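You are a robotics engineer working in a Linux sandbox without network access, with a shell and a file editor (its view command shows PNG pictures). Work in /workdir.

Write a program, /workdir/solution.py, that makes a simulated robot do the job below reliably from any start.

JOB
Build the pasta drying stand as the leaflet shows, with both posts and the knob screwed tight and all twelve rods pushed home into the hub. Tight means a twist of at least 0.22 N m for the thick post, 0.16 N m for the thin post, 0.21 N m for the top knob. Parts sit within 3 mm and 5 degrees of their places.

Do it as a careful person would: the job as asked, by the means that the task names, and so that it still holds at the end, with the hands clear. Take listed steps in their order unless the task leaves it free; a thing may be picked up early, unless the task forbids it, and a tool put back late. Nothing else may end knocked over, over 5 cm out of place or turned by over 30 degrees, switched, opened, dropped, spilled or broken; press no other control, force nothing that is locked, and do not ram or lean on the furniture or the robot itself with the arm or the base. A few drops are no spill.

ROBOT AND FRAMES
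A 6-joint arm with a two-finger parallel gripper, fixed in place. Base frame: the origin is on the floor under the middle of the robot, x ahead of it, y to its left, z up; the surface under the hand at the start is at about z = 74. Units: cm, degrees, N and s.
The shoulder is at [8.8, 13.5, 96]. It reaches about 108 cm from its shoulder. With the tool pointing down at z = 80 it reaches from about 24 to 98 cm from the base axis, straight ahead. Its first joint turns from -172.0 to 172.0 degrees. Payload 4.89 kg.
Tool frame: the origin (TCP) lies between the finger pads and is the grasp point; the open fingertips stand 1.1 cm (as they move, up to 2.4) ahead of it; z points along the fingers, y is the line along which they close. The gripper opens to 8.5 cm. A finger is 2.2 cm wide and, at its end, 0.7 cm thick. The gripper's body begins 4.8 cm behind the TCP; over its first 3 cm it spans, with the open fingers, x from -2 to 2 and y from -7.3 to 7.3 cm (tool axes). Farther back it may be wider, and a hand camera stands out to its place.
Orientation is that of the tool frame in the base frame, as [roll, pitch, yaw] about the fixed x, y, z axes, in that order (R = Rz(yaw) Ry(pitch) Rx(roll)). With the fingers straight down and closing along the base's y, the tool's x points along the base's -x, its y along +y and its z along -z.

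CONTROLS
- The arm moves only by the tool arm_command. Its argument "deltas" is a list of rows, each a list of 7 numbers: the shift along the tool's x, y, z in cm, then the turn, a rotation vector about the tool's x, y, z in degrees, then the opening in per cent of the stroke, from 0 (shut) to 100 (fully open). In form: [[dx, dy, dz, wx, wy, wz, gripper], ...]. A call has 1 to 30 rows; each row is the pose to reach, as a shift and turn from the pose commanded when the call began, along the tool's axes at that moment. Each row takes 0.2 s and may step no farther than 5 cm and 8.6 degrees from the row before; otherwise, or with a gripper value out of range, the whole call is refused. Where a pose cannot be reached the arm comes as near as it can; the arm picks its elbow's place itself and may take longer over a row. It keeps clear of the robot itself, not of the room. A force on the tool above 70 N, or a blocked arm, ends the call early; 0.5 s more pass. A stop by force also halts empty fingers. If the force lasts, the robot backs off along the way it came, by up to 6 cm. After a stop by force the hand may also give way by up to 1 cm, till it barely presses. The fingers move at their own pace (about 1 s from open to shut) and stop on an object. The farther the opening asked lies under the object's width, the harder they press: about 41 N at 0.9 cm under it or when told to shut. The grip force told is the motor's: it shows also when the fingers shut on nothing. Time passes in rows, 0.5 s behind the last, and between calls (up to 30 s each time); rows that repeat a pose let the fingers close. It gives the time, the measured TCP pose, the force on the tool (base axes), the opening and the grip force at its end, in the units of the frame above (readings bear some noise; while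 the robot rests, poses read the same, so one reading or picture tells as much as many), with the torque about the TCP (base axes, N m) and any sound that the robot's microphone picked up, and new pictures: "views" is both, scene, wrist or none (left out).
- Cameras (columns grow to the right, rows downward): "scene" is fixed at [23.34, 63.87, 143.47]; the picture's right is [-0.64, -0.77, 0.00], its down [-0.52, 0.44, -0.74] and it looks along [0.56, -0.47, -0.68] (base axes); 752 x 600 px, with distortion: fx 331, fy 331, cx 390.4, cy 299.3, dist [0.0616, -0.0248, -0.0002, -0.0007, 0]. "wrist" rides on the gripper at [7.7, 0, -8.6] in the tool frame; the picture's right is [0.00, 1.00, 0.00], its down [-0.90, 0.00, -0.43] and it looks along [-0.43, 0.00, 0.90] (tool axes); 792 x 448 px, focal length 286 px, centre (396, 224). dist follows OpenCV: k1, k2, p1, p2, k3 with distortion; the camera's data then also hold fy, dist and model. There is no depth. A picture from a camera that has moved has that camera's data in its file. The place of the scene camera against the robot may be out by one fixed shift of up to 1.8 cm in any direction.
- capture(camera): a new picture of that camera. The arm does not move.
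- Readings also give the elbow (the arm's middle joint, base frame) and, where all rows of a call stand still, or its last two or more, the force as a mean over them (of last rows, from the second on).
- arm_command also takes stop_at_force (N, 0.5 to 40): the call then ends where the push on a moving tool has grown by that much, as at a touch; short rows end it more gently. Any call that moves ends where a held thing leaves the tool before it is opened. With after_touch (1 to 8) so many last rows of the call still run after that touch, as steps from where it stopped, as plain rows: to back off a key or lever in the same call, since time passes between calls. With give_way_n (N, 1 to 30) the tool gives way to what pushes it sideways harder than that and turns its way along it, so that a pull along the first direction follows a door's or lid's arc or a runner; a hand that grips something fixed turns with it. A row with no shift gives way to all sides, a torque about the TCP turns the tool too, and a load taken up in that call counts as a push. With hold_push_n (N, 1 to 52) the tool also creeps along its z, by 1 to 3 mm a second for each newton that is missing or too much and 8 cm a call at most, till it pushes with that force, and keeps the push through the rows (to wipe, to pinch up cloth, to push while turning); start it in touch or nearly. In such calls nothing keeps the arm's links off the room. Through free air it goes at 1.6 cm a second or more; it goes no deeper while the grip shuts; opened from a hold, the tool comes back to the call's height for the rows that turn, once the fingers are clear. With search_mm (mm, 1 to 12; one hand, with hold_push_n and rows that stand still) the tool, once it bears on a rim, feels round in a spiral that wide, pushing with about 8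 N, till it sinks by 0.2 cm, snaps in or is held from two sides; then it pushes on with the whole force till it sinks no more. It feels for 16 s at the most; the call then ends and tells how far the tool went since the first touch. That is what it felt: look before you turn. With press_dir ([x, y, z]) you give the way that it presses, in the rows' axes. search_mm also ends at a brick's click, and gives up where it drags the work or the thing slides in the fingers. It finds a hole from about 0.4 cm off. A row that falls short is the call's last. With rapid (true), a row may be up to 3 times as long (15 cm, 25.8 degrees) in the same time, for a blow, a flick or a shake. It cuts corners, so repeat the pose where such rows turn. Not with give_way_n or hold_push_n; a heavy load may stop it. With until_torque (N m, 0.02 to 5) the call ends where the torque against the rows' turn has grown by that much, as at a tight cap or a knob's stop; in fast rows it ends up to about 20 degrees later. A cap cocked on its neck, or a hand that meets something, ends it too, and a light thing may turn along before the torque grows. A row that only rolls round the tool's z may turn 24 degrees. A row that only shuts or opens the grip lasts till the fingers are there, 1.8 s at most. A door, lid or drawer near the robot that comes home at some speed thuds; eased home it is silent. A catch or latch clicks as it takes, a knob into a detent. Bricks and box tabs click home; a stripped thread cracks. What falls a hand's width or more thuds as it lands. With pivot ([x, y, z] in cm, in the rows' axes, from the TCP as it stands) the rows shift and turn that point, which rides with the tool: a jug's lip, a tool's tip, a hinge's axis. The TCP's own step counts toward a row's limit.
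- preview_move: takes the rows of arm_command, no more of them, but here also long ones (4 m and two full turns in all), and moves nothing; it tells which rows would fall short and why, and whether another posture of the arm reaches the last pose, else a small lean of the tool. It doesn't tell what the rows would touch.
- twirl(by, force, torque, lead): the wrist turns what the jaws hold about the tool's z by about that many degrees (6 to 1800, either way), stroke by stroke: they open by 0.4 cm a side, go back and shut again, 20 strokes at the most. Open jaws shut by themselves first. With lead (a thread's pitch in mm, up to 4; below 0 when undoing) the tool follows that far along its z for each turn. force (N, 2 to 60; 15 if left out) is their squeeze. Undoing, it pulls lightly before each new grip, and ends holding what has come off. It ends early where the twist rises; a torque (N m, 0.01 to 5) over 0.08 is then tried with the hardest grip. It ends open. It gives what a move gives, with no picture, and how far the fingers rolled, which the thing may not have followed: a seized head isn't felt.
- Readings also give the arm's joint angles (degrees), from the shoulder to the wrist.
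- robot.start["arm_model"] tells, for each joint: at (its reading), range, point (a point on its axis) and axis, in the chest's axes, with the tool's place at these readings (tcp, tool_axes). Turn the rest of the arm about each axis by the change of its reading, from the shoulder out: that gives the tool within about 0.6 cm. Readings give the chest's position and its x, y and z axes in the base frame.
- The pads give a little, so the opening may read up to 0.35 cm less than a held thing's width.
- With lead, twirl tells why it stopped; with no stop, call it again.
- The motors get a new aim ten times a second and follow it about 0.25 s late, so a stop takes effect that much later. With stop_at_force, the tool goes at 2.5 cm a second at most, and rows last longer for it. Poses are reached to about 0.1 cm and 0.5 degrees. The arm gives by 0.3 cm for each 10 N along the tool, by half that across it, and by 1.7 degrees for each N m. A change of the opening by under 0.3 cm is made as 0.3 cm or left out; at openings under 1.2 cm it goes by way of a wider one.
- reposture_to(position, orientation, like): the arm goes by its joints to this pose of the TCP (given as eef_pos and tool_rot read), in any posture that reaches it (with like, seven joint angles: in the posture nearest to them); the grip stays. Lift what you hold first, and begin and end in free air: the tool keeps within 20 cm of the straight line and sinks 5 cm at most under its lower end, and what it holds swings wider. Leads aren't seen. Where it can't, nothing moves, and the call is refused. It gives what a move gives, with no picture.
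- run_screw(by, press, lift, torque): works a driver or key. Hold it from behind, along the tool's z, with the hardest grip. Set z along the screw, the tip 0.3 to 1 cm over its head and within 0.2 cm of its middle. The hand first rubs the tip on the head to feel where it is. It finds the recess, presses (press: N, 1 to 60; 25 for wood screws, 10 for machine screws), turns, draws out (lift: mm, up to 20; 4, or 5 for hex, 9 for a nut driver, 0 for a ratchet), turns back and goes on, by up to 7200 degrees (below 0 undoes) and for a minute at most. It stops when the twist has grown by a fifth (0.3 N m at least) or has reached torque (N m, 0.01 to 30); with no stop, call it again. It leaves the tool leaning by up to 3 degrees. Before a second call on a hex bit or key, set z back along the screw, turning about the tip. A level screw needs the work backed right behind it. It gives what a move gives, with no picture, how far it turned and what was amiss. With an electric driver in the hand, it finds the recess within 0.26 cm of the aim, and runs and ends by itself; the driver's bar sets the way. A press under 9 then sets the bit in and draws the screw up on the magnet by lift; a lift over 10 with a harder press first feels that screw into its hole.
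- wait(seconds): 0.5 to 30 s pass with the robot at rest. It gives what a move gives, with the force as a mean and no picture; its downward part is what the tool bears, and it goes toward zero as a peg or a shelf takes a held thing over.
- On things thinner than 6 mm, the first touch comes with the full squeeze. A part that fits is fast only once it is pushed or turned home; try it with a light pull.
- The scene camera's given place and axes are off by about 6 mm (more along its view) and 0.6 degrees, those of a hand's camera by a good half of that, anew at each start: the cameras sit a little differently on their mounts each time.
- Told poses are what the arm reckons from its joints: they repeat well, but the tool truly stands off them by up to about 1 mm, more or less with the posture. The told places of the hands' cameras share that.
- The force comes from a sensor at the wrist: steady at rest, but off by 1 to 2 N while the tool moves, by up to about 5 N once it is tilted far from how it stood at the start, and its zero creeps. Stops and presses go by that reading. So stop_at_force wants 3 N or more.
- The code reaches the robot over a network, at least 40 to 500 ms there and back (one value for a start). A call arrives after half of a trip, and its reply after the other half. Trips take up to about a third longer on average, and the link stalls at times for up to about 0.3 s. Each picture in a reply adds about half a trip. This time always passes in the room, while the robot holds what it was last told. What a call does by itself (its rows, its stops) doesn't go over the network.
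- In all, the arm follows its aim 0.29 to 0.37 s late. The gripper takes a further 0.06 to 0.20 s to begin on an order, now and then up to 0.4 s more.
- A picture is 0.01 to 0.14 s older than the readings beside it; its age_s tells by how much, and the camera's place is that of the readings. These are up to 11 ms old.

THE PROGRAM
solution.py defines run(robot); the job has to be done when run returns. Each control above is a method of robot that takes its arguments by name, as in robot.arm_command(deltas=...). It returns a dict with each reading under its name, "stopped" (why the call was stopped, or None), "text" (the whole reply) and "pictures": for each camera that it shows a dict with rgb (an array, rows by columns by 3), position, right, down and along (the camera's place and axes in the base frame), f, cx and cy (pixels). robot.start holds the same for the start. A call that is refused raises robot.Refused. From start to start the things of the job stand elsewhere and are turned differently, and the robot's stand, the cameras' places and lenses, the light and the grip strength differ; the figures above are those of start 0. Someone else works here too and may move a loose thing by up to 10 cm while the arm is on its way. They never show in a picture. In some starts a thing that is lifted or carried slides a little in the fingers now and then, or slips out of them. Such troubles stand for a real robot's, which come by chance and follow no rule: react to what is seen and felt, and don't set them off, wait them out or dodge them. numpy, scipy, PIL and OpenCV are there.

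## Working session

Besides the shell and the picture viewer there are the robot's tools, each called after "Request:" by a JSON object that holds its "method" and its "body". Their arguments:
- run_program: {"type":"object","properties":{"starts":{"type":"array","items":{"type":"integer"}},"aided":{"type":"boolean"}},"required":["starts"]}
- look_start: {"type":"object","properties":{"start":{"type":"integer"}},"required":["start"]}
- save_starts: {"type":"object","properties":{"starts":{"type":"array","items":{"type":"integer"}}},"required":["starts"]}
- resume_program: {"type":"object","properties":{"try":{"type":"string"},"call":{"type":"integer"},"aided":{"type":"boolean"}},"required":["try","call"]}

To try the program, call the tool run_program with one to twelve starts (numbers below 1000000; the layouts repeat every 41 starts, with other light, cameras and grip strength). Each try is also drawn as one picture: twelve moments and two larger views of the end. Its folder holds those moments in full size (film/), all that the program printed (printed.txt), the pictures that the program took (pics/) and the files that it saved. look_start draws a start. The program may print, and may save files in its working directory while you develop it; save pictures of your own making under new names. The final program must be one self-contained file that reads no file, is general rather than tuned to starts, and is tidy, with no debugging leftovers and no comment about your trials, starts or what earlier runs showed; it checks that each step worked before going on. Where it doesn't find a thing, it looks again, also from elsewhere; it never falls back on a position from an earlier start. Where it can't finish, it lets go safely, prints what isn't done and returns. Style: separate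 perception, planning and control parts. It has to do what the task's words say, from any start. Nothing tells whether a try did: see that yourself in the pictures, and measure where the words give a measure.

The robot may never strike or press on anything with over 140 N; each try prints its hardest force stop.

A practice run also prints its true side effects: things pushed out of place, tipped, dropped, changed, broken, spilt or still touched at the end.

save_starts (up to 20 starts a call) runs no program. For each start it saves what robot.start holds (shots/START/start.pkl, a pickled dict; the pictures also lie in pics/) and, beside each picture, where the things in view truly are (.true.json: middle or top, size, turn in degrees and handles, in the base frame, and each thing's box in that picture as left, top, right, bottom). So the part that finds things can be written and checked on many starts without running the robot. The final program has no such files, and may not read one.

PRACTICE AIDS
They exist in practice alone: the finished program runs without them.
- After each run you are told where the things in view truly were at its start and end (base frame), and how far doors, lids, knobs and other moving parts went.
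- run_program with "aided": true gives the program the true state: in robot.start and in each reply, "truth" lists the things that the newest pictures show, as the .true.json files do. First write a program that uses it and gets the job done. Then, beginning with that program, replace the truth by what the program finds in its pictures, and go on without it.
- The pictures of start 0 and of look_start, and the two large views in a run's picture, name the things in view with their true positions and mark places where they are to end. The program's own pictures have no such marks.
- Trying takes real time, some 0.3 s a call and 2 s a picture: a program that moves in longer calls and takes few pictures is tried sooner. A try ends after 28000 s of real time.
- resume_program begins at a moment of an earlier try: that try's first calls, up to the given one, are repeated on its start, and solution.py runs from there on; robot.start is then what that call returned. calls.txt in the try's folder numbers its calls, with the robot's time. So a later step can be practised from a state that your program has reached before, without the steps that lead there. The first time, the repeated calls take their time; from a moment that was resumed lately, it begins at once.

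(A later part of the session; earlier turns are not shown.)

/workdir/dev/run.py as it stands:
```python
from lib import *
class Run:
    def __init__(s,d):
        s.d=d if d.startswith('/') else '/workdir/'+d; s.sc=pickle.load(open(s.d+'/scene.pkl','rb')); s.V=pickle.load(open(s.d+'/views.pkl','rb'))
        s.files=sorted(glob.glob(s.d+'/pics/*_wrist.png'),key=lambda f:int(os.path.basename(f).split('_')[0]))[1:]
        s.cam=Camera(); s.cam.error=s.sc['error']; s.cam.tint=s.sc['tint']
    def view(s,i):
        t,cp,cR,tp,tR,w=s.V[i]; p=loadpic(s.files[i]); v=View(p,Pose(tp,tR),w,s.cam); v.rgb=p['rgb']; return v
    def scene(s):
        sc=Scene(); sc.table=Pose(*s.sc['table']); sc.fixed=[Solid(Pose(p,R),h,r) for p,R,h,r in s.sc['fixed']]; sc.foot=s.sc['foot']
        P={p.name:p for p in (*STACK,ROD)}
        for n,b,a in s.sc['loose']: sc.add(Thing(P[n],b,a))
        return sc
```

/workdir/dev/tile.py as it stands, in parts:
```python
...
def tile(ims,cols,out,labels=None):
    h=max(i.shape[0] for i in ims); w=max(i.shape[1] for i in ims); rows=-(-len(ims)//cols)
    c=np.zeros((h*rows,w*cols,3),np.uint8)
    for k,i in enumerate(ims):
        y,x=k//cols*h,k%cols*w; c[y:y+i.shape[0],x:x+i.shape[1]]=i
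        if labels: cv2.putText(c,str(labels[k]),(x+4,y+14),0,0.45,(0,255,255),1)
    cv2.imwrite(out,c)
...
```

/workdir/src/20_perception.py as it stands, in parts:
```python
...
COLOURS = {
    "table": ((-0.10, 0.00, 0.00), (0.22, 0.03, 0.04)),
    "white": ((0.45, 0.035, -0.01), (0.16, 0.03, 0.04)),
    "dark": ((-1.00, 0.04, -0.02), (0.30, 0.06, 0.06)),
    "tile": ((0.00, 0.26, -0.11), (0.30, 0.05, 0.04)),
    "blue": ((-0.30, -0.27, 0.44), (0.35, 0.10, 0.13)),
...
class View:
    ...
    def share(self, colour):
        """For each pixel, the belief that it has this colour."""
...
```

```bash
cd /workdir; sed -n 122,131p runs/023_start2/log.txt | cut -c1-170; sed -n 72,112p runs/023_start20/log.txt | cut -c1-150; sed -n 345,362p runs/023_start28/log.txt | cut -c1-150;  sed -n 155,168p runs/023_start32/log.txt | cut -c1-150; sed -n 136,165p runs/023_start5/log.txt | cut -c1-170
```

```text
>> check_seat thick post
 c67 t208 go/travel 7 [59.37,-15.31,91.79] e [0.02,-0.03,0.03] q7 -17 F [1.1,-0.1,-0.8] Tz 0.0 w 8.53 0.0  
 look 21
 c68 t211 go/travel 7 [59.47,-17.62,91.77] e [-0.03,-0.07,0.01] q7 -65 F [0.5,-0.5,-1.3] Tz 0.06 w 8.53 0.1  
 look 22
  fit check_seat thick post [62.55,-16.2,81.] d [0.01,0.,-0.1] ang 0.1 sup 0.29
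!! check_seat the thick post is not on the stand
>> recover
 c69 t212 recover/grip 2 [59.47,-17.61,91.78] e [-0.02,-0.03,0.02] q7 -65 F [0.7,-0.3,-1.2] Tz 0.04 w 8.53 0.1  
 c70 t214 recover/travel 3 [57.95,-18.33,95.39] e [0.,-0.06,0.] q7 -67 F [0.6,0.,-1.3] Tz 0.04 w 8.53 0.1  
  fit pick thick post [70.3,-43.23,75.79] d [0.02,-0.02,-0.] ang 0.1 sup 0.43
 c29 t125 pick/grip 2 [68.46,-41.53,76.92] e [-0.03,0.01,-0.03] q7 -1 F [0.6,0.5,0.6] Tz -0.04 w 3.55 41.5  
 look 18
  fit fit_held thick post [70.33,-43.23,75.78] d [0.05,-0.02,-0.02] ang 0.1 sup 0.40
  fit pick thick post [70.32,-43.22,75.79] d [0.02,0.02,-0.] ang 0.1 sup 0.39
 c30 t127 pick/travel 3 [68.46,-41.54,79.48] e [-0.03,-0.,0.03] q7 -1 F [0.1,-0.1,-1.1] Tz -0.01 w 3.55 41.6  
 c31 t133 go/travel 24 [56.45,-33.38,86.64] e [0.04,0.04,0.03] q7 4 F [0.5,-2.7,-0.4] Tz -0.16 w 3.55 41.8  
 look 19
>> check_load 
  fit fit_held thick post [55.9,-32.39,84.05] d [-0.,-0.,-0.06] ang 0.1 sup 0.36
  fit fit_held thick post [55.16,-31.11,84.22] d [-0.29,0.49,-1.8] ang 7.5 sup 0.58
  load [-4.48,0.02,6.45] [0.72,0.,-0.7] slid 3.23
 c32 t137 go/travel 8 [56.88,-33.57,87.31] e [0.07,0.02,0.] q7 2 F [0.2,-1.3,-1.1] Tz -0.09 w 3.55 41.7  
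 look 20
>> check_load 
  fit fit_held thick post [56.87,-33.51,84.53] d [0.02,-0.03,-0.] ang 0.1 sup 0.40
  fit fit_held thick post [55.1,-31.4,84.29] d [-0.07,0.08,-1.75] ang 0.8 sup 0.63
  load [-2.26,0.02,8.09] [0.46,0.,-0.89] slid 5.86
 c33 t139 go/travel 4 [56.96,-33.75,87.82] e [0.,0.01,-0.01] q7 3 F [0.4,-0.5,-1.2] Tz -0.02 w 3.55 42.2  
 look 21
>> check_load 
  fit fit_held thick post [57.49,-34.32,85.15] d [0.01,0.,-0.01] ang 0.0 sup 0.60
  load [-6.09,0.02,3.65] [0.93,0.,-0.37] slid 0.00
 c34 t142 go/travel 7 [56.39,-33.37,86.59] e [-0.02,0.05,-0.02] q7 4 F [0.6,-2.7,-0.2] Tz -0.15 w 3.55 42.0  
 look 22
>> check_load 
  fit fit_held thick post [55.83,-32.4,84.] d [-0.01,-0.02,-0.06] ang 0.1 sup 0.36
  fit fit_held thick post [54.53,-30.13,84.81] d [-0.5,0.84,-1.73] ang 0.2 sup 0.58
  load [-2.4,0.01,8.07] [0.48,0.,-0.88] slid 5.76
 c35 t146 go/travel 10 [56.98,-33.75,87.87] e [0.,0.01,0.03] q7 2 F [0.2,-0.6,-0.5] Tz -0.03 w 3.55 41.7  
 look 23
>> check_load 
  fit fit_held thick post [57.5,-34.29,85.19] d [0.02,-0.01,-0.] ang 0.1 sup 0.61
  load [-6.09,0.02,3.65] [0.93,0.,-0.37] slid 0.00
 c36 t149 go/travel 7 [56.38,-33.44,86.58] e [-0.03,-0.02,-0.03] q7 4 F [0.3,-2.3,-0.6] Tz -0.15 w 3.55 42.0  
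 look 24
>> check_load 
  fit fit_held thick post [55.83,-32.43,84.] d [0.,0.,-0.06] ang 0.0 sup 0.38
  fit fit_held thick post [55.11,-31.2,84.17] d [-0.27,0.47,-1.81] ang 8.4 sup 0.60
  load [-4.56,0.02,6.36] [0.73,0.,-0.69] slid 3.11
!! put_on the thick post keeps sliding in the fingers
 look 48
  fit resight drying rod [49.23,-47.34,76.09] d [0.07,-0.12,-0.] ang 0.1 sup 0.98
 c201 t545 pick/travel 2 [50.35,-50.09,84.32] e [-0.02,-0.03,0.02] q7 6 F [-0.8,-0.2,0.2] Tz 0.01 w 2.25 0.1  
 c202 t550 pick/feel 17 [49.8,-48.74,77.53] e [-0.01,-0.02,0.08] q7 7 F [-0.9,-0.2,0.1] Tz 0.01 w 2.25 0.0  
 look 49
  fit pick drying rod [49.26,-47.33,76.09] d [0.03,0.01,-0.] ang 0.0 sup 0.91
 c203 t552 pick/grip 2 [49.79,-48.74,77.52] e [-0.02,-0.02,0.07] q7 7 F [-1.,-0.1,0.3] Tz 0.01 w 0.97 29.0  
 look 50
  fit fit_held drying rod [49.21,-47.35,76.03] d [-0.02,-0.01,-0.06] ang 0.6 sup 0.85
  fit pick drying rod [49.21,-47.35,76.09] d [-0.05,-0.02,-0.] ang 0.2 sup 0.82
 c204 t554 pick/travel 3 [49.8,-48.73,80.02] e [-0.01,-0.01,0.07] q7 6 F [-0.8,-0.2,-0.7] Tz -0.02 w 0.97 29.2  
!! insert_rod there is no free way
>> recover
>> insert_rod
!! insert_rod there is no free way
>> recover
>> insert_rod
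!! insert_rod there is no free way
 c82 t243 put_on/travel 2 [84.34,-36.59,98.2] e [-0.04,-0.02,-0.02] q7 6 F [-0.4,0.2,0.] Tz 0.02 w 2.75 26.3  
 c83 t245 put_on/feel 6 [84.36,-36.57,97.08] e [-0.02,0.,0.06] q7 6 F [0.1,-0.4,-0.4] Tz -0.02 w 2.75 26.1  
 c84 t247 put_on/feel 12 [84.32,-36.57,96.23] e [0.,0.,0.] q7 6 F [0.2,-0.3,0.2] Tz 0.02 w 2.75 26.0 stopped in row 8: the force on the tool changed  
 c85 t249 release/grip 2 [84.36,-36.63,96.24] e [0.04,-0.06,0.01] q7 6 F [-0.1,-0.1,0.3] Tz 0.01 w 4.49 0.0  
 c86 t251 release/travel 4 [84.33,-36.58,101.24] e [-0.01,-0.02,0.01] q7 6 F [-0.1,0.1,-0.3] Tz 0.0 w 4.49 0.1  
>> screw thin post
!! screw there is no free way
>> recover
 c87 t252 recover/grip 2 [84.33,-36.58,101.23] e [-0.01,-0.02,-0.] q7 6 F [0.,0.2,-0.2] Tz 0.0 w 5.88 0.0  
 c88 t254 recover/travel 3 [84.31,-36.53,103.27] e [0.,0.,0.] q7 6 F [-0.2,0.5,0.2] Tz 0.02 w 5.88 0.1  ['out of reach, approached as far as the arm c
>> screw thin post
!! screw there is no free way
>> recover
 c89 t255 recover/grip 2 [84.3,-36.53,103.26] e [-0.01,0.,-0.01] q7 6 F [0.,0.6,0.3] Tz 0.01 w 7.28 0.2  
 look 23
  fit resight thin post [55.45,-64.41,78.25] d [-0.04,0.05,-0.] ang 0.0 sup 0.82
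 c75 t238 pick/travel 2 [55.66,-64.39,91.14] e [0.21,0.02,0.02] q7 13 F [-0.1,1.,0.] Tz 0.02 w 4.48 0.1  
 c76 t242 pick/feel 17 [55.62,-64.41,84.13] e [0.17,0.,0.01] q7 13 F [-0.2,0.3,-0.3] Tz 0.02 w 4.48 0.0  
 look 24
  fit pick thin post [55.46,-64.42,78.25] d [0.01,-0.01,-0.] ang 0.0 sup 0.90
 c77 t244 pick/grip 2 [55.62,-64.41,84.16] e [0.17,0.,0.04] q7 13 F [-0.2,0.3,0.] Tz 0.01 w 2.8 33.7  
 look 25
  fit fit_held thin post [55.5,-64.42,78.26] d [0.04,-0.01,0.01] ang 0.1 sup 0.81
  fit pick thin post [55.54,-64.4,78.25] d [0.08,0.02,-0.] ang 0.0 sup 0.84
 c78 t246 pick/travel 3 [55.6,-64.42,86.62] e [0.,0.,0.] q7 13 F [-0.1,1.3,-0.6] Tz 0.0 w 0.76 22.1 stopped in row 3: the held thing left the tool;  
!! pick a move was stopped: stopped in row 3: the held thing left the tool; the commanded pose is now the measured one
!! put_on a move was stopped: stopped in row 3: the held thing left the tool; the commanded pose is now the measured one
>> recover
 c79 t248 recover/grip 2 [55.6,-64.42,86.62] e [0.,0.,0.] q7 13 F [-0.8,0.8,-0.5] Tz 0.0 w 4.51 0.1  
 c80 t249 recover/travel 3 [55.6,-64.39,90.62] e [0.,0.02,0.] q7 13 F [-0.5,0.7,-0.9] Tz 0.01 w 4.51 0.0  
>> seek thin post 
 c81 t251 go/travel 4 [53.31,-61.46,101.47] e [-0.03,0.03,-0.03] q7 -10 F [-0.2,-0.3,-0.1] Tz 0.0 w 8.51 0.0  
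 look 26
 c82 t254 go/travel 12 [52.32,-66.17,101.5] e [-0.,-0.04,0.] q7 -92 F [-0.7,0.8,-0.2] Tz 0.01 w 8.51 0.0  
 look 27
>> put_on thin post
>> pick thin post thin post 
 c83 t259 go/travel 15 [55.65,-64.45,93.13] e [0.03,-0.04,0.01] q7 13 F [-0.6,1.2,0.4] Tz 0.01 w 4.51 0.1  
 look 28
  fit resight thin post [55.59,-64.35,78.25] d [-0.04,0.06,-0.] ang 0.0 sup 0.80
 c84 t260 pick/travel 2 [55.61,-64.35,91.14] e [0.03,-0.,0.02] q7 13 F [0.1,0.2,0.1] Tz 0.02 w 4.51 0.1  
 c85 t265 pick/feel 18 [55.59,-64.38,84.11] e [0.01,-0.03,-0.01] q7 13 F [-0.2,0.5,-0.3] Tz 0.02 w 4.51 0.0  
 look 29
  fit pick thin post [55.6,-64.37,78.24] d [0.02,-0.02,-0.] ang 0.0 sup 0.89
```

```bash
cd /workdir; sed -n 625,690p runs/023_start0/log.txt | grep -v "^>>" | cut -c1-150; echo; grep -n -m1 -A22 "hole 0.06" runs/023_start0/log.txt | cut -c1-150
```

```text
  fit fit_held drying rod [80.62,9.52,76.11] d [-0.01,-0.01,-0.] ang 0.8 sup 0.91
  fit pick drying rod [80.62,9.53,76.11] d [-0.02,-0.01,-0.] ang 0.3 sup 0.90
 c325 t925 pick/travel 3 [81.11,8.33,79.98] e [0.02,-0.09,-0.03] q7 64 F [-0.2,0.4,0.] Tz 0.0 w 0.94 40.3  
 c326 t928 go/travel 11 [54.62,-6.75,96.61] e [-0.02,-0.03,-0.02] q7 70 F [0.3,0.6,0.1] Tz 0.0 w 0.94 40.9  
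 look 92
  fit fit_held drying rod [54.66,-5.49,95.21] d [-0.02,-0.02,-0.06] ang 0.5 sup 0.86
  load [-6.2,-0.03,1.32] [1.,0.,0.] slid 0.00
  fit fit_held drying rod [54.66,-5.48,95.21] d [-0.02,-0.03,-0.07] ang 0.2 sup 0.87
  hole 0.08
 c327 t930 push_home/travel 2 [54.61,-7.49,96.59] e [0.07,-0.07,-0.04] q7 69 F [0.7,0.3,0.5] Tz 0.01 w 0.94 40.6  
 c328 t932 push_home/feel 30 [54.53,-8.24,96.62] e [0.,0.,0.] q7 68 F [0.6,0.4,1.7] Tz 0.01 w 0.94 41.2 stopped in row 9: the force on the tool change
 c329 t934 push_home/travel 2 [54.52,-7.43,96.59] e [-0.02,-0.01,-0.04] q7 69 F [0.3,0.1,0.6] Tz 0.01 w 0.94 41.0  
 c330 t935 push_home/travel 2 [54.54,-7.41,96.79] e [-0.,0.01,0.04] q7 68 F [0.7,0.,0.4] Tz 0.01 w 0.94 40.8  
 c331 t938 push_home/feel 30 [54.48,-8.19,96.74] e [0.,0.,0.] q7 68 F [0.7,-0.2,0.8] Tz 0.01 w 0.94 40.6 stopped in row 10: the force on the tool chan
 c332 t939 push_home/travel 2 [54.56,-7.4,96.78] e [0.02,0.02,0.03] q7 69 F [0.6,0.,0.2] Tz 0.01 w 0.94 40.7  
 c333 t940 push_home/travel 2 [54.57,-7.42,96.57] e [0.03,-0.,0.06] q7 69 F [0.5,0.6,0.5] Tz 0.03 w 0.94 40.5  
 c334 t943 push_home/feel 30 [54.54,-8.07,96.54] e [0.,0.,0.] q7 68 F [-0.1,0.5,1.1] Tz 0.02 w 0.94 40.6 stopped in row 9: the force on the tool chang
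 c335 t944 push_home/travel 2 [54.52,-7.39,96.52] e [-0.02,0.03,0.01] q7 69 F [0.7,0.2,0.4] Tz 0.01 w 0.94 40.8  
 c336 t945 push_home/travel 2 [54.39,-7.4,96.61] e [-0.03,0.01,-0.02] q7 69 F [0.3,-0.2,0.1] Tz 0.01 w 0.94 41.1  
 c337 t948 push_home/feel 30 [54.41,-8.18,96.63] e [0.,0.,0.] q7 68 F [0.8,1.2,0.9] Tz 0.05 w 0.94 41.1 stopped in row 9: the force on the tool change
 c338 t949 push_home/travel 2 [54.37,-7.37,96.63] e [-0.05,0.04,0.] q7 69 F [0.4,0.3,0.6] Tz 0.02 w 0.94 40.2  
 c339 t950 push_home/travel 2 [54.6,-7.43,96.61] e [-0.06,-0.01,-0.02] q7 69 F [0.,0.4,0.8] Tz 0.01 w 0.94 41.1  
 c340 t953 push_home/feel 30 [54.59,-8.19,96.63] e [0.,0.,0.] q7 68 F [-0.7,1.1,0.8] Tz -0.01 w 0.94 41.3 stopped in row 10: the force on the tool cha
 c341 t954 push_home/travel 2 [54.7,-7.46,96.62] e [0.04,-0.04,-0.01] q7 68 F [-0.4,0.4,0.6] Tz 0.02 w 0.94 40.6  
 c342 t956 push_home/travel 2 [54.56,-7.47,96.83] e [0.02,-0.05,-0.06] q7 68 F [0.1,0.1,0.1] Tz 0.02 w 0.94 40.8  
 c343 t958 push_home/feel 30 [54.51,-8.16,96.85] e [0.,0.,0.] q7 68 F [-0.2,0.4,0.] Tz 0.02 w 0.94 40.5 stopped in row 10: the force on the tool chang
 c344 t960 push_home/travel 2 [54.5,-7.47,96.97] e [-0.04,-0.05,0.08] q7 69 F [0.2,0.4,-0.1] Tz 0.02 w 0.94 40.8  
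 c345 t961 push_home/travel 2 [54.58,-7.4,96.31] e [0.04,0.02,-0.06] q7 69 F [0.,0.3,0.7] Tz 0.02 w 0.94 41.0  
 c346 t963 push_home/feel 30 [54.52,-7.98,96.37] e [0.,0.,0.] q7 68 F [0.1,1.4,0.3] Tz 0.03 w 0.94 40.7 stopped in row 8: the force on the tool change
 c347 t965 push_home/travel 2 [54.54,-7.44,96.35] e [-0.,-0.02,-0.02] q7 69 F [0.6,0.3,0.4] Tz 0.01 w 0.94 41.2  
 c348 t966 push_home/travel 2 [54.52,-7.42,97.1] e [-0.02,-0.,0.05] q7 69 F [0.3,-0.4,0.1] Tz 0.0 w 0.94 41.1  
 c349 t968 push_home/feel 30 [54.5,-7.97,97.08] e [0.,0.,0.] q7 68 F [0.6,0.8,0.2] Tz 0.02 w 0.94 40.9 stopped in row 8: the force on the tool changed
 c350 t970 push_home/travel 2 [54.51,-7.42,97.08] e [-0.03,-0.,0.03] q7 69 F [0.4,0.1,0.6] Tz 0.02 w 0.94 40.3  
 c351 t971 push_home/travel 2 [54.57,-7.38,96.19] e [0.03,0.04,-0.02] q7 69 F [0.6,0.1,0.7] Tz 0.02 w 0.94 41.1  
 c352 t973 push_home/feel 30 [54.47,-7.96,96.23] e [0.,0.,0.] q7 68 F [0.7,1.5,0.5] Tz 0.02 w 0.94 40.4 stopped in row 8: the force on the tool change
 c353 t974 push_home/travel 2 [54.6,-7.4,96.24] e [0.06,0.02,0.03] q7 69 F [-0.1,0.5,0.8] Tz 0.01 w 0.94 40.5  
 c354 t976 insert_rod/travel 2 [54.58,-6.73,96.65] e [-0.01,-0.01,0.02] q7 70 F [0.5,-0.2,0.4] Tz 0.01 w 0.94 40.9  
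 c355 t980 go/travel 15 [49.06,-17.18,106.48] e [0.05,-0.08,-0.02] q7 -20 F [1.6,-1.,-1.6] Tz 0.01 w 0.94 40.6  
 look 93
 c356 t982 go/travel 7 [48.94,-20.69,106.48] e [0.04,-0.03,-0.02] q7 -74 F [0.8,1.3,-1.8] Tz -0.08 w 0.94 41.0  
 look 94
  fit measure_holes rod hub [53.85,-19.05,95.31] d [0.01,-0.02,0.01] ang 0.0 sup 0.74
!! measure_holes the hub's holes cannot be made out
!! insert_rod the hub's holes cannot be made out
 c357 t990 go/travel 26 [54.66,-6.7,96.55] e [0.02,0.02,-0.08] q7 70 F [-0.2,0.3,0.4] Tz 0.02 w 0.94 41.1  
 look 95
  fit fit_held drying rod [54.69,-5.39,95.2] d [-0.03,0.01,-0.02] ang 0.1 sup 0.87
  load [-6.2,-0.03,1.32] [1.,0.,0.] slid 0.00
  fit fit_held drying rod [54.68,-5.39,95.19] d [-0.04,0.01,-0.03] ang 0.8 sup 0.87
  hole 0.10
 c358 t991 push_home/travel 2 [54.55,-7.46,96.69] e [0.01,-0.04,0.06] q7 69 F [0.5,0.9,0.7] Tz 0.02 w 0.94 40.8  
 c359 t994 push_home/feel 30 [54.47,-8.27,96.66] e [0.,0.,0.] q7 68 F [0.2,0.2,1.7] Tz 0.02 w 0.94 40.6 stopped in row 10: the force on the tool chang
 c360 t995 push_home/travel 2 [54.57,-7.3,96.63] e [0.03,0.12,0.] q7 69 F [0.6,0.5,0.7] Tz 0.02 w 0.94 40.5  
 c361 t997 push_home/travel 2 [54.49,-7.38,96.73] e [-0.05,0.04,-0.02] q7 69 F [0.2,0.7,0.7] Tz 0.01 w 0.94 41.2  
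 c362 t1003 push_home/feel 30 [54.36,-10.28,96.68] e [0.,0.,0.] q7 66 F [0.3,1.1,0.5] Tz 0.01 w 0.94 40.8 stopped in row 26: the force on the tool cha
 c363 t1004 release/grip 2 [54.36,-10.28,96.68] e [0.,0.,0.] q7 66 F [0.1,0.4,0.8] Tz 0.01 w 2.24 0.0  
 c364 t1006 release/travel 3 [54.37,-10.3,100.71] e [0.01,-0.01,0.03] q7 66 F [0.6,0.,0.5] Tz 0.01 w 2.24 0.2  
 c365 t1009 go/travel 12 [84.2,9.5,86.42] e [0.08,-0.15,-0.08] q7 65 F [0.3,0.4,1.1] Tz 0.02 w 2.24 0.0  
 look 96

371:  hole 0.06
372- c214 t586 push_home/travel 2 [63.24,-26.17,96.48] e [0.02,-0.03,-0.02] q7 163 F [0.6,3.1,-1.4] Tz -0.08 w 0.94 40.7  
373- c215 t589 push_home/feel 30 [62.56,-25.66,96.51] e [0.,0.,0.] q7 163 F [0.3,2.9,-1.3] Tz -0.09 w 0.94 41.1 stopped in row 10: the force on the to
374- c216 t590 push_home/travel 2 [63.14,-26.15,96.5] e [-0.08,-0.01,0.] q7 163 F [0.9,3.,-1.] Tz -0.06 w 0.94 40.8  
375- c217 t592 push_home/travel 2 [63.25,-26.15,96.58] e [0.03,-0.01,-0.04] q7 164 F [0.7,2.2,-1.] Tz -0.02 w 0.94 40.5  
376- c218 t594 push_home/feel 30 [62.49,-25.63,96.55] e [0.,0.,0.] q7 164 F [0.2,3.3,-1.2] Tz -0.09 w 0.94 40.5 stopped in row 10: the force on the to
377- c219 t596 push_home/travel 2 [63.18,-26.18,96.65] e [-0.04,-0.04,0.03] q7 163 F [0.2,3.,-1.3] Tz -0.11 w 0.94 40.7  
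378- c220 t597 push_home/travel 2 [63.17,-26.16,96.33] e [-0.05,-0.02,-0.05] q7 163 F [0.6,3.,-0.6] Tz -0.08 w 0.94 40.6  
379- c221 t600 push_home/feel 30 [62.55,-25.73,96.41] e [0.,0.,0.] q7 163 F [1.7,2.7,-0.8] Tz -0.05 w 0.94 40.7 stopped in row 10: the force on the to
380- c222 t601 push_home/travel 2 [63.14,-26.1,96.41] e [-0.08,0.04,0.03] q7 164 F [0.3,2.2,-1.7] Tz -0.06 w 0.94 40.8  
381- c223 t602 push_home/travel 2 [63.33,-26.02,96.52] e [0.04,0.02,0.02] q7 163 F [0.6,3.,-0.7] Tz -0.09 w 0.94 41.4  
382- c224 t606 push_home/feel 30 [61.28,-24.74,96.48] e [0.,0.,0.] q7 163 F [0.3,2.5,-1.2] Tz -0.02 w 0.94 40.4 stopped in row 15: the force on the to
383- c225 t608 release/grip 2 [61.28,-24.74,96.48] e [0.,0.,0.] q7 163 F [0.6,3.1,-0.9] Tz -0.08 w 2.24 0.1  
384- c226 t609 release/travel 3 [60.18,-26.38,99.96] e [0.01,0.05,0.03] q7 161 F [1.1,2.7,-1.] Tz -0.04 w 2.24 0.0  
385->> insert_rod
386->> pick drying rod drying rod 
387- c227 t616 go/travel 25 [40.76,-38.65,86.53] e [0.06,-0.08,0.05] q7 -24 F [1.,0.8,0.2] Tz 0.02 w 2.24 0.1  
388- look 53
389-  fit resight drying rod [39.79,-37.86,76.09] d [0.03,-0.04,-0.] ang 0.1 sup 0.99
390- c228 t617 pick/travel 2 [40.79,-38.62,84.52] e [0.06,-0.01,0.04] q7 -24 F [0.3,0.3,0.5] Tz 0.01 w 2.24 0.0  
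391- c229 t622 pick/feel 17 [40.82,-38.66,77.53] e [0.09,-0.05,0.05] q7 -24 F [0.3,0.3,1.1] Tz 0.01 w 2.24 0.1  
392- look 54
393-  fit pick drying rod [39.83,-37.87,76.09] d [0.03,-0.,0.] ang 0.0 sup 0.98
```

```bash
cd /workdir; sed -n 393,412p runs/023_start0/log.txt | cut -c1-150; grep -n " 63[0-9]\.[0-9] s" runs/023_start0/calls.txt; cat > /tmp/t.py <<'E'
import sys; sys.path.insert(0,'/workdir/dev')
from run import *
ims=[]
for d,idx in (('runs/023_start20',(16,18,19)),('runs/023_start2',(19,21,22))):
    r=Run(d)
    for i in idx:
        v=r.view(i); ims.append(v.rgb[0:448,200:590,::-1]); names=list(COLOURS); cls=np.argmax([v.share(n) for n in names],0)
        pal=np.array([(90,90,90),(255,255,255),(0,0,0),(150,0,150),(255,0,0),(0,0,255),(0,255,255),(0,100,200),(150,220,240)],np.uint8); ims.append(pal[cls][0:448,200:590])
        y=150 if i!=21 and i!=22 else 200; print(d,i,v.table,[(v.tones[y,x]-v.table).round(2) for x in (372,385,396,410,420)])
tile(ims,4,'/tmp/a.png')
E
python3 /tmp/t.py
```

```text
  fit pick drying rod [39.83,-37.87,76.09] d [0.03,-0.,0.] ang 0.0 sup 0.98
 c230 t624 pick/grip 2 [40.82,-38.66,77.53] e [0.09,-0.05,0.05] q7 -24 F [0.2,0.4,0.9] Tz 0.01 w 0.94 41.2  
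 look 55
  fit fit_held drying rod [39.81,-37.89,76.07] d [0.02,-0.03,-0.01] ang 0.6 sup 0.91
  fit pick drying rod [39.81,-37.89,76.09] d [-0.02,-0.02,-0.] ang 0.2 sup 0.90
 c231 t626 pick/travel 3 [40.8,-38.63,80.05] e [0.07,-0.02,0.07] q7 -24 F [0.9,0.5,-0.5] Tz 0.0 w 0.94 40.8  
 c232 t634 go/travel 30 [67.44,-26.05,106.34] e [-0.03,0.05,-0.] q7 153 F [0.3,0.6,0.4] Tz 0.02 w 0.94 40.8  
 c233 t636 go/travel 5 [66.18,-19.83,96.78] e [0.01,0.,0.04] q7 153 F [0.8,0.4,0.6] Tz 0.02 w 0.94 40.8  
 look 56
>> check_load 
  fit fit_held drying rod [67.44,-19.85,95.34] d [-0.01,0.03,0.02] ang 0.2 sup 0.89
  load [-6.23,-0.05,1.46] [1.,0.,-0.] slid 0.00
  fit fit_held drying rod [67.44,-19.85,95.32] d [-0.01,0.03,-0.01] ang 0.2 sup 0.90
  hole 0.12
 c234 t637 push_home/travel 2 [65.46,-19.69,96.75] e [-0.01,0.,0.01] q7 153 F [0.7,0.8,0.5] Tz 0.01 w 0.94 41.1  
 c235 t643 push_home/feel 30 [62.59,-19.5,96.71] e [0.,0.,0.] q7 152 F [1.8,0.5,0.1] Tz 0.01 w 0.94 41.2 stopped in row 25: the force on the tool chan
 c236 t645 release/grip 2 [62.59,-19.5,96.71] e [0.,0.,0.] q7 152 F [0.9,0.6,0.5] Tz 0.01 w 2.24 0.1  
 c237 t646 release/travel 3 [62.58,-19.49,100.78] e [-0.02,0.01,0.07] q7 152 F [0.5,1.1,-0.1] Tz 0.01 w 2.24 0.0  
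>> insert_rod
>> pick drying rod drying rod 
288:288 633.7 s arm_command
289:289 635.6 s arm_command
290:290 635.9 s capture
291:291 637.4 s arm_command
runs/023_start20 16 [ 4.65  0.02 -0.08] [array([-0.28, -0.  ,  0.02], dtype=float32), array([-0.34,  0.  ,  0.01], dtype=float32), array([-0.44, -0.02,  0.01], dtype=float32), array([-0.3 , -0.01,  0.04], dtype=float32), array([-0.27, -0.03,  0.01], dtype=float32)]
runs/023_start20 18 [ 4.63  0.02 -0.08] [array([ 0., -0.,  0.], dtype=float32), array([-0.04,  0.02, -0.  ], dtype=float32), array([-0.12,  0.03,  0.01], dtype=float32), array([-0.01,  0.02,  0.03], dtype=float32), array([-0.06,  0.03,  0.03], dtype=float32)]
runs/023_start20 19 [ 4.68  0.02 -0.08] [array([ 0.01,  0.29, -0.13], dtype=float32), array([ 0.01,  0.32, -0.13], dtype=float32), array([-0.04,  0.3 , -0.14], dtype=float32), array([-0.11,  0.37, -0.14], dtype=float32), array([-0.05,  0.33, -0.12], dtype=float32)]
runs/023_start2 19 [ 4.62 -0.07  0.03] [array([-0.61,  0.43, -0.38], dtype=float32), array([-0.41,  0.35, -0.27], dtype=float32), array([-0.34,  0.34, -0.25], dtype=float32), array([-0.24,  0.31, -0.21], dtype=float32), array([-0.16,  0.3 , -0.17], dtype=float32)]
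runs/023_start2 21 [ 4.55 -0.07  0.03] [array([-0.74, -0.17,  0.46], dtype=float32), array([-0.68,  0.42, -0.34], dtype=float32), array([-0.75,  0.4 , -0.31], dtype=float32), array([-0.56,  0.43, -0.35], dtype=float32), array([-0.4 ,  0.37, -0.28], dtype=float32)]
runs/023_start2 22 [ 4.46 -0.07  0.03] [array([-1.24, -0.33,  0.55], dtype=float32), array([-0.74,  0.41, -0.31], dtype=float32), array([-0.65,  0.38, -0.33], dtype=float32), array([-0.7 ,  0.41, -0.31], dtype=float32), array([-0.72,  0.41, -0.28], dtype=float32)]
```

View /tmp/a.png

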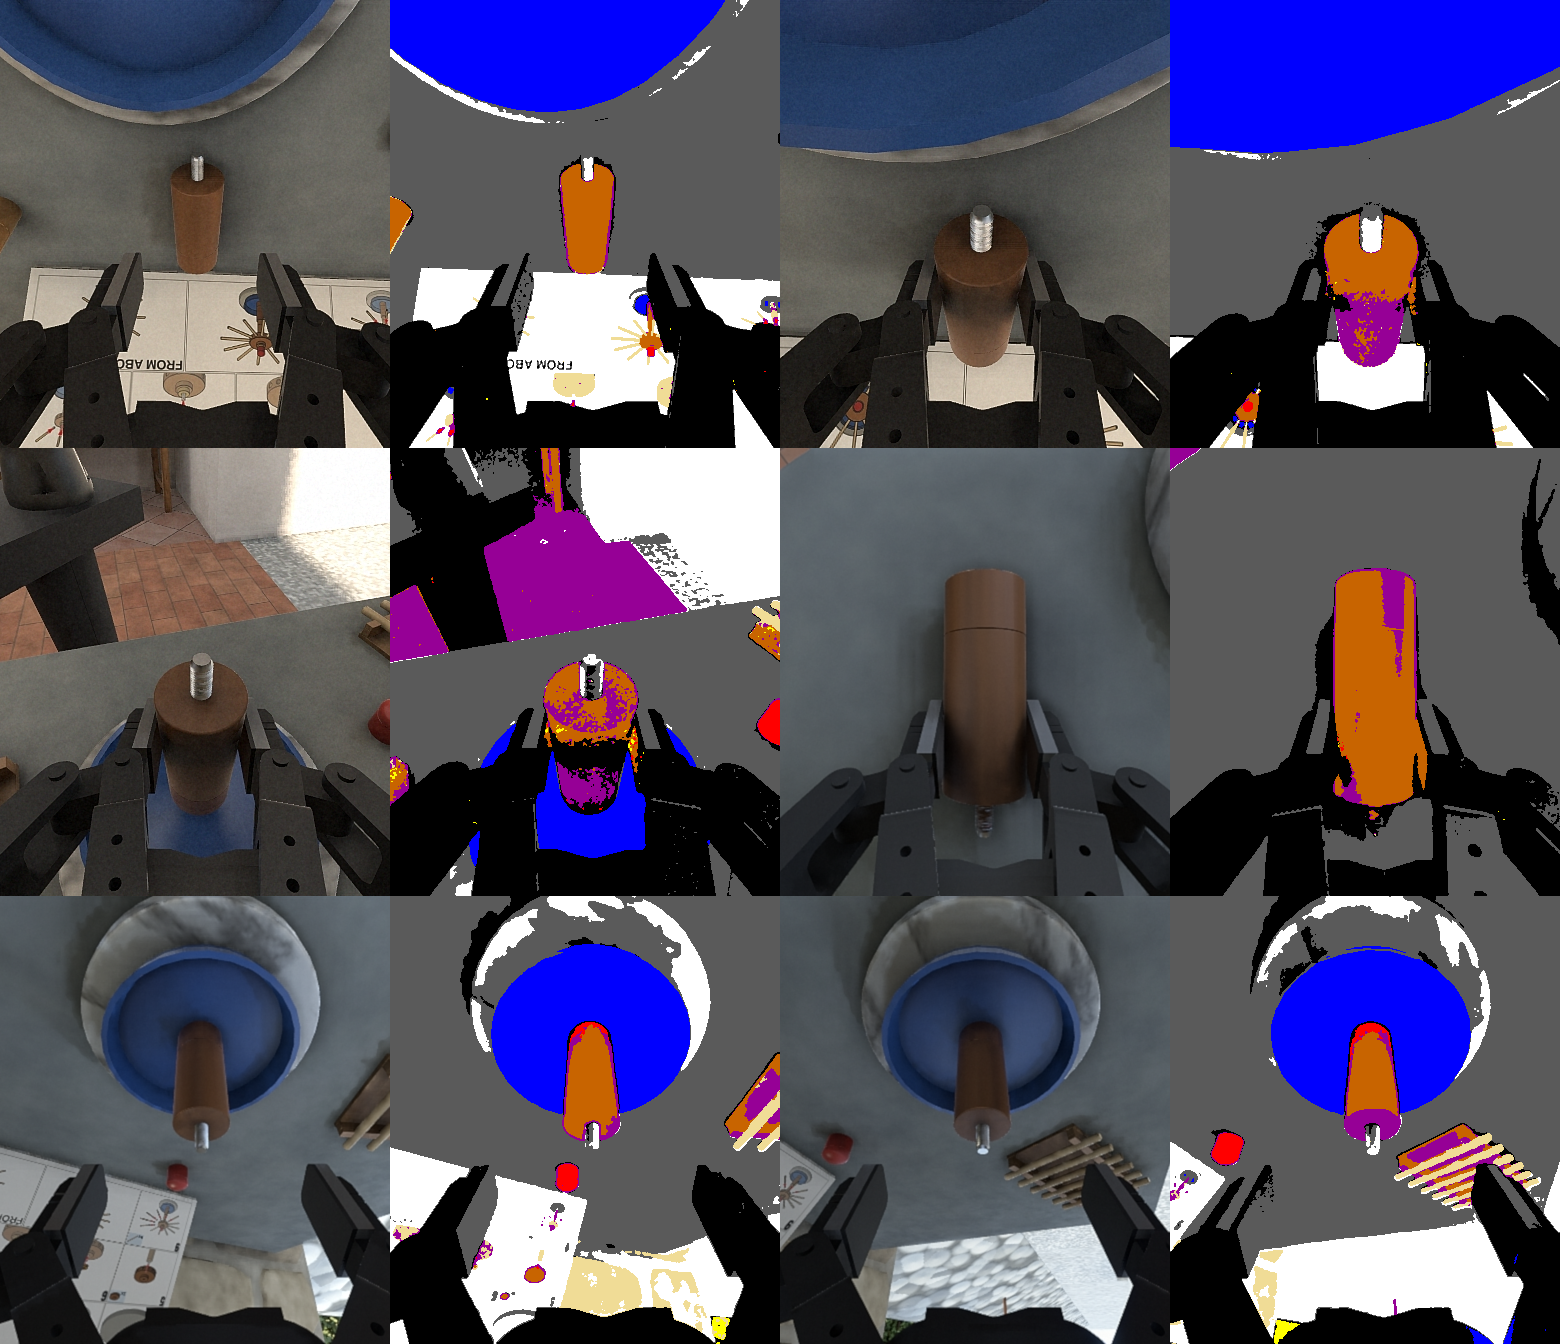

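```bash
cd /workdir && wc -l src/*.py && cat build.sh && cat src/00_head.py src/10_parts.py
```

```text
  142 src/00_head.py
  135 src/10_parts.py
  427 src/20_perception.py
  270 src/30_planning.py
  116 src/40_control.py
  554 src/50_job.py
 1644 total
#!/bin/bash
cd /workdir; cat src/[0-9]*.py > solution.py
if [ "$1" != final ]; then cat dev/hook.py >> solution.py; echo "_STOP='$1'" >> solution.py; fi
python3 -m py_compile solution.py
"""Builds the pasta drying stand with one arm and its wrist camera.

Sections: geometry, parts, perception, planning, control, job.
Units are cm, degrees, N and N m; places are in the robot's base frame.
"""
from dataclasses import dataclass, replace
from itertools import product

import cv2
import numpy as np
from scipy.ndimage import gaussian_filter1d, map_coordinates
from scipy.spatial.transform import Rotation

# =============================================================================
# Geometry
# =============================================================================

X, Y, Z = np.eye(3)
norm = np.linalg.norm


def unit(v):
    return v / np.maximum(norm(v, axis=-1, keepdims=True), 1e-9)


def dot(a, b):
    return np.sum(a * b, axis=-1)


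def flat(v):
    """The horizontal part of a vector."""
    return v * [1, 1, 0]


def heading(degrees):
    """Horizontal unit vectors at the given azimuths."""
    a = np.radians(degrees)
    return np.stack([np.cos(a), np.sin(a), np.zeros_like(a)], axis=-1)


def azimuth(v):
    return np.degrees(np.arctan2(v[..., 1], v[..., 0]))


def wrap(degrees):
    return (degrees + 180) % 360 - 180


def angle(a, b):
    return np.degrees(np.arccos(np.clip(dot(unit(a), unit(b)), -1, 1)))


def turn(vector):
    """Rotation matrix of a rotation vector in degrees."""
    return Rotation.from_rotvec(np.asarray(vector, float), degrees=True).as_matrix()


def turn_vector(matrix):
    return Rotation.from_matrix(matrix).as_rotvec(degrees=True)


def swing(a, b):
    """The smallest rotation that takes direction a to direction b."""
    return turn(unit(np.cross(a, b)) * angle(a, b))


def across(axis):
    """Two unit vectors at right angles to an axis and to each other."""
    u = unit(np.cross(axis, np.where(abs(axis[..., 2:]) < 0.9, Z, X)))
    return u, np.cross(axis, u)


@dataclass(frozen=True, eq=False)
class Pose:
    p: np.ndarray
    R: np.ndarray

    def __matmul__(self, other):
        return Pose(self.world(other.p), self.R @ other.R)

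    def world(self, points):
        return points @ self.R.T + self.p

    def local(self, points):
        return (points - self.p) @ self.R

    def inverse(self):
        return Pose(-self.p @ self.R, self.R.T)

    def shifted(self, by):
        return Pose(self.p + by, self.R)


def small_motion(x):
    """The pose of a shift and a rotation vector."""
    return Pose(x[:3], turn(x[3:]))


def pointing_down(yaw, lean=0.0):
    """Tool orientation whose -x heads along yaw, the fingers leaning that way by lean."""
    return turn(Z * yaw) @ turn(-Y * lean) @ np.diag([-1.0, 1.0, -1.0])


@dataclass(frozen=True, eq=False)
class Solid:
    """A box, or a cylinder about its own z, given by its middle and half sizes."""
    pose: Pose
    half: np.ndarray
    round: bool = False

    def distance(self, points):
        q = abs(self.pose.local(points))
        if self.round:
            q = np.stack([np.hypot(q[..., 0], q[..., 1]), q[..., 2]], axis=-1) - self.half[1:]
        else:
            q = q - self.half
        return norm(np.maximum(q, 0), axis=-1) + np.minimum(q.max(axis=-1), 0)

    def hides(self, eye, points):
        """Whether the line of sight from the eye to each point passes through the solid."""
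        start = self.pose.local(eye)
        way = self.pose.local(points) - start + 1e-9
        half = self.half - 0.04
        ends = np.stack([(-half - start) / way, (half - start) / way])
        enter, leave = ends.min(axis=0).max(axis=-1), ends.max(axis=0).min(axis=-1)
        if self.round:
            a, b = dot(way[..., :2], way[..., :2]), way[..., :2] @ start[:2]
            root = np.sqrt(np.maximum(b * b - a * (start[:2] @ start[:2] - half[0] ** 2), 0))
            enter, leave = np.maximum(enter, (-b - root) / a), np.minimum(leave, (root - b) / a)
        return np.maximum(enter, 0) < np.minimum(leave, 1)


def box(frame, x, y, z):
    """A box spanning the given ranges in a frame."""
    spans = np.array([x, y, z], float)
    return Solid(Pose(frame.world(spans.mean(axis=1)), frame.R), abs(np.diff(spans)[:, 0]) / 2)


def upright(place, yaw=0.0):
    return Pose(np.asarray(place, float), turn(Z * yaw))


# =============================================================================
# Parts
# =============================================================================

TABLE = 74.0
TABLE_SIZE = (72.0, 130.0)
STUD_RADIUS = 0.4
PITCH = 0.125


@dataclass(frozen=True, eq=False)
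class Part:
    """A turned part. Heights count from its bottom face along its axis."""
    name: str
    colour: str
    lumps: tuple          # convex profiles of (height, radius), the main body first
    seat: float = 0.0     # where the next part rests on it
    stud: float = 0.0     # where its stud ends
    hole: tuple = ()      # (height, radius) of a bore seen from above
    twist: float = 0.0    # the torque at which it counts as tight

    @property
    def length(self):
        return self.lumps[0][-1][0]

    @property
    def radius(self):
        return max(r for _, r in self.lumps[0])


FOOT = Part("marble foot", "white", (((0, 9.5), (2.0, 9.5), (2.2, 9.3)),), seat=2.2, stud=4.4)
DISH = Part("flour dish", "blue", (((0, 6.95), (2.4, 7.47)),), seat=0.4, hole=(0.4, 0.46))
THICK = Part("thick post", "wood", (((0, 1.8), (9.0, 1.8)),), seat=9.0, stud=10.8, twist=0.22)
THIN = Part("thin post", "wood", (((0, 1.4), (8.5, 1.4)),), seat=8.5, stud=14.7, twist=0.16)
HUB = Part("rod hub", "wood", (((0, 4.93), (2.4, 4.93)), ((2.4, 2.0), (3.6, 2.0))),
           seat=3.6, hole=(3.6, 0.45))
COLLAR = Part("brass collar", "brass", (((0, 1.4), (1.0, 1.4)),), seat=1.0)
KNOB = Part("top knob", "red",
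            (((0, 1.57), (2.4, 1.63), (2.75, 1.53), (3.05, 1.22), (3.3, 0.7), (3.4, 0.1)),), twist=0.21)
ROD = Part("drying rod", "beige", (((0, 0.5), (15.0, 0.5)),))
STACK = (FOOT, DISH, THICK, THIN, HUB, COLLAR, KNOB)

RODS = 12
REST_HEIGHT = 2.1        # a rod's axis over the table while it lies in its rest
HOLE_HEIGHT = 1.2        # the hub's side holes over its bottom face
HOLE_BOTTOM = 2.6        # their inner ends from the hub's axis
HOLE_RADIUS = 0.57
HOLE_DEPTH = HUB.radius - HOLE_BOTTOM
PADS = Pose(Z * 1.3, np.eye(3))     # where the pads bear on a part, in the tool frame
LEAFLET_WIDTH, LEAFLET_SLANT, LEAFLET_LEAN, LEAFLET_DEPTH = 42.0, 30.6, 30.0, 19.3


def level(part):
    """The height of a part's bottom face in the finished stand."""
    return TABLE + sum(p.seat for p in STACK[:STACK.index(part)])


@dataclass(frozen=True, eq=False)
class Thing:
    """A part at a place: the middle of its bottom face and the direction of its axis."""
    part: Part
    base: np.ndarray
    axis: np.ndarray

    @staticmethod
    def about(part, centre, axis):
        return Thing(part, centre - axis * part.length / 2, axis)

    @property
    def centre(self):
        return self.at(self.part.length / 2)

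    @property
    def frame(self):
        return Pose(self.base, np.column_stack([*across(self.axis), self.axis]))

    @property
    def lying(self):
        return abs(self.axis[2]) < 0.6

    def at(self, height):
        return self.base + self.axis * height

    def moved(self, pose):
        return Thing(self.part, pose.world(self.base), pose.R @ self.axis)

    def reversed(self):
        return Thing.about(self.part, self.centre, -self.axis)

    def apart(self, other):
        """The greater of the distances between the two things' ends."""
        return max(norm(self.at(h) - other.at(h)) for h in (0, self.part.length))

    def shell(self):
        """Points spread over the surface."""
        circle = heading(np.arange(0, 360, 15 if self.part.radius > 3 else 60))
        return np.vstack([s.pose.world(circle * s.half[0] + Z * h) for s in self.solids()
                          for h in np.linspace(-s.half[2], s.half[2], int(s.half[2]) + 2)])

    def solids(self):
        spans = [(lump[0][0], lump[-1][0], max(r for _, r in lump)) for lump in self.part.lumps]
        if self.part.stud:
            spans.append((self.part.length, self.part.stud, STUD_RADIUS))
        R = self.frame.R
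        return [Solid(Pose(self.at((low + high) / 2), R), np.array([r, r, (high - low) / 2]), True)
                for low, high, r in spans]


def solids_of(things):
    return [solid for thing in things for solid in thing.solids()]


def fingertip(opening):
    """How far the fingertips stand ahead of the TCP."""
    return 2.4 - 1.3 * (opening / 8.5) ** 2.5


def finger_boxes(opening):
    """Spans (x, y, z) in the tool frame of the pads, the fingers' backs and their links."""
    y, tip = opening / 2, fingertip(opening)
    side = [((-1.12, 1.12), (y, y + 0.75), (tip - 3.9, tip)),
            ((-1.12, 1.12), (y + 0.6, y + 1.5), (tip - 5.0, tip - 1.9)),
            ((-1.6, 1.6), (y + 0.1, min(y + 4.7, 7.3)), (tip - 8.5, tip - 4.6))]
    return side + [(x, (-far, -near), z) for x, (near, far), z in side]


def leaflet_solids(frame):
    """The sheet and its back leg; the frame lies on the sheet's lower edge, x pointing back."""
    width = (-LEAFLET_WIDTH / 2, LEAFLET_WIDTH / 2)
    sheet = frame @ Pose(np.zeros(3), turn(Y * LEAFLET_LEAN))
    ridge = frame.local(sheet.world(Z * LEAFLET_SLANT))
    return [box(sheet, (0, 3), width, (0, LEAFLET_SLANT - 0.5)),
            box(frame, (ridge[0] - 0.5, LEAFLET_DEPTH), width, (0, ridge[2]))]
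```

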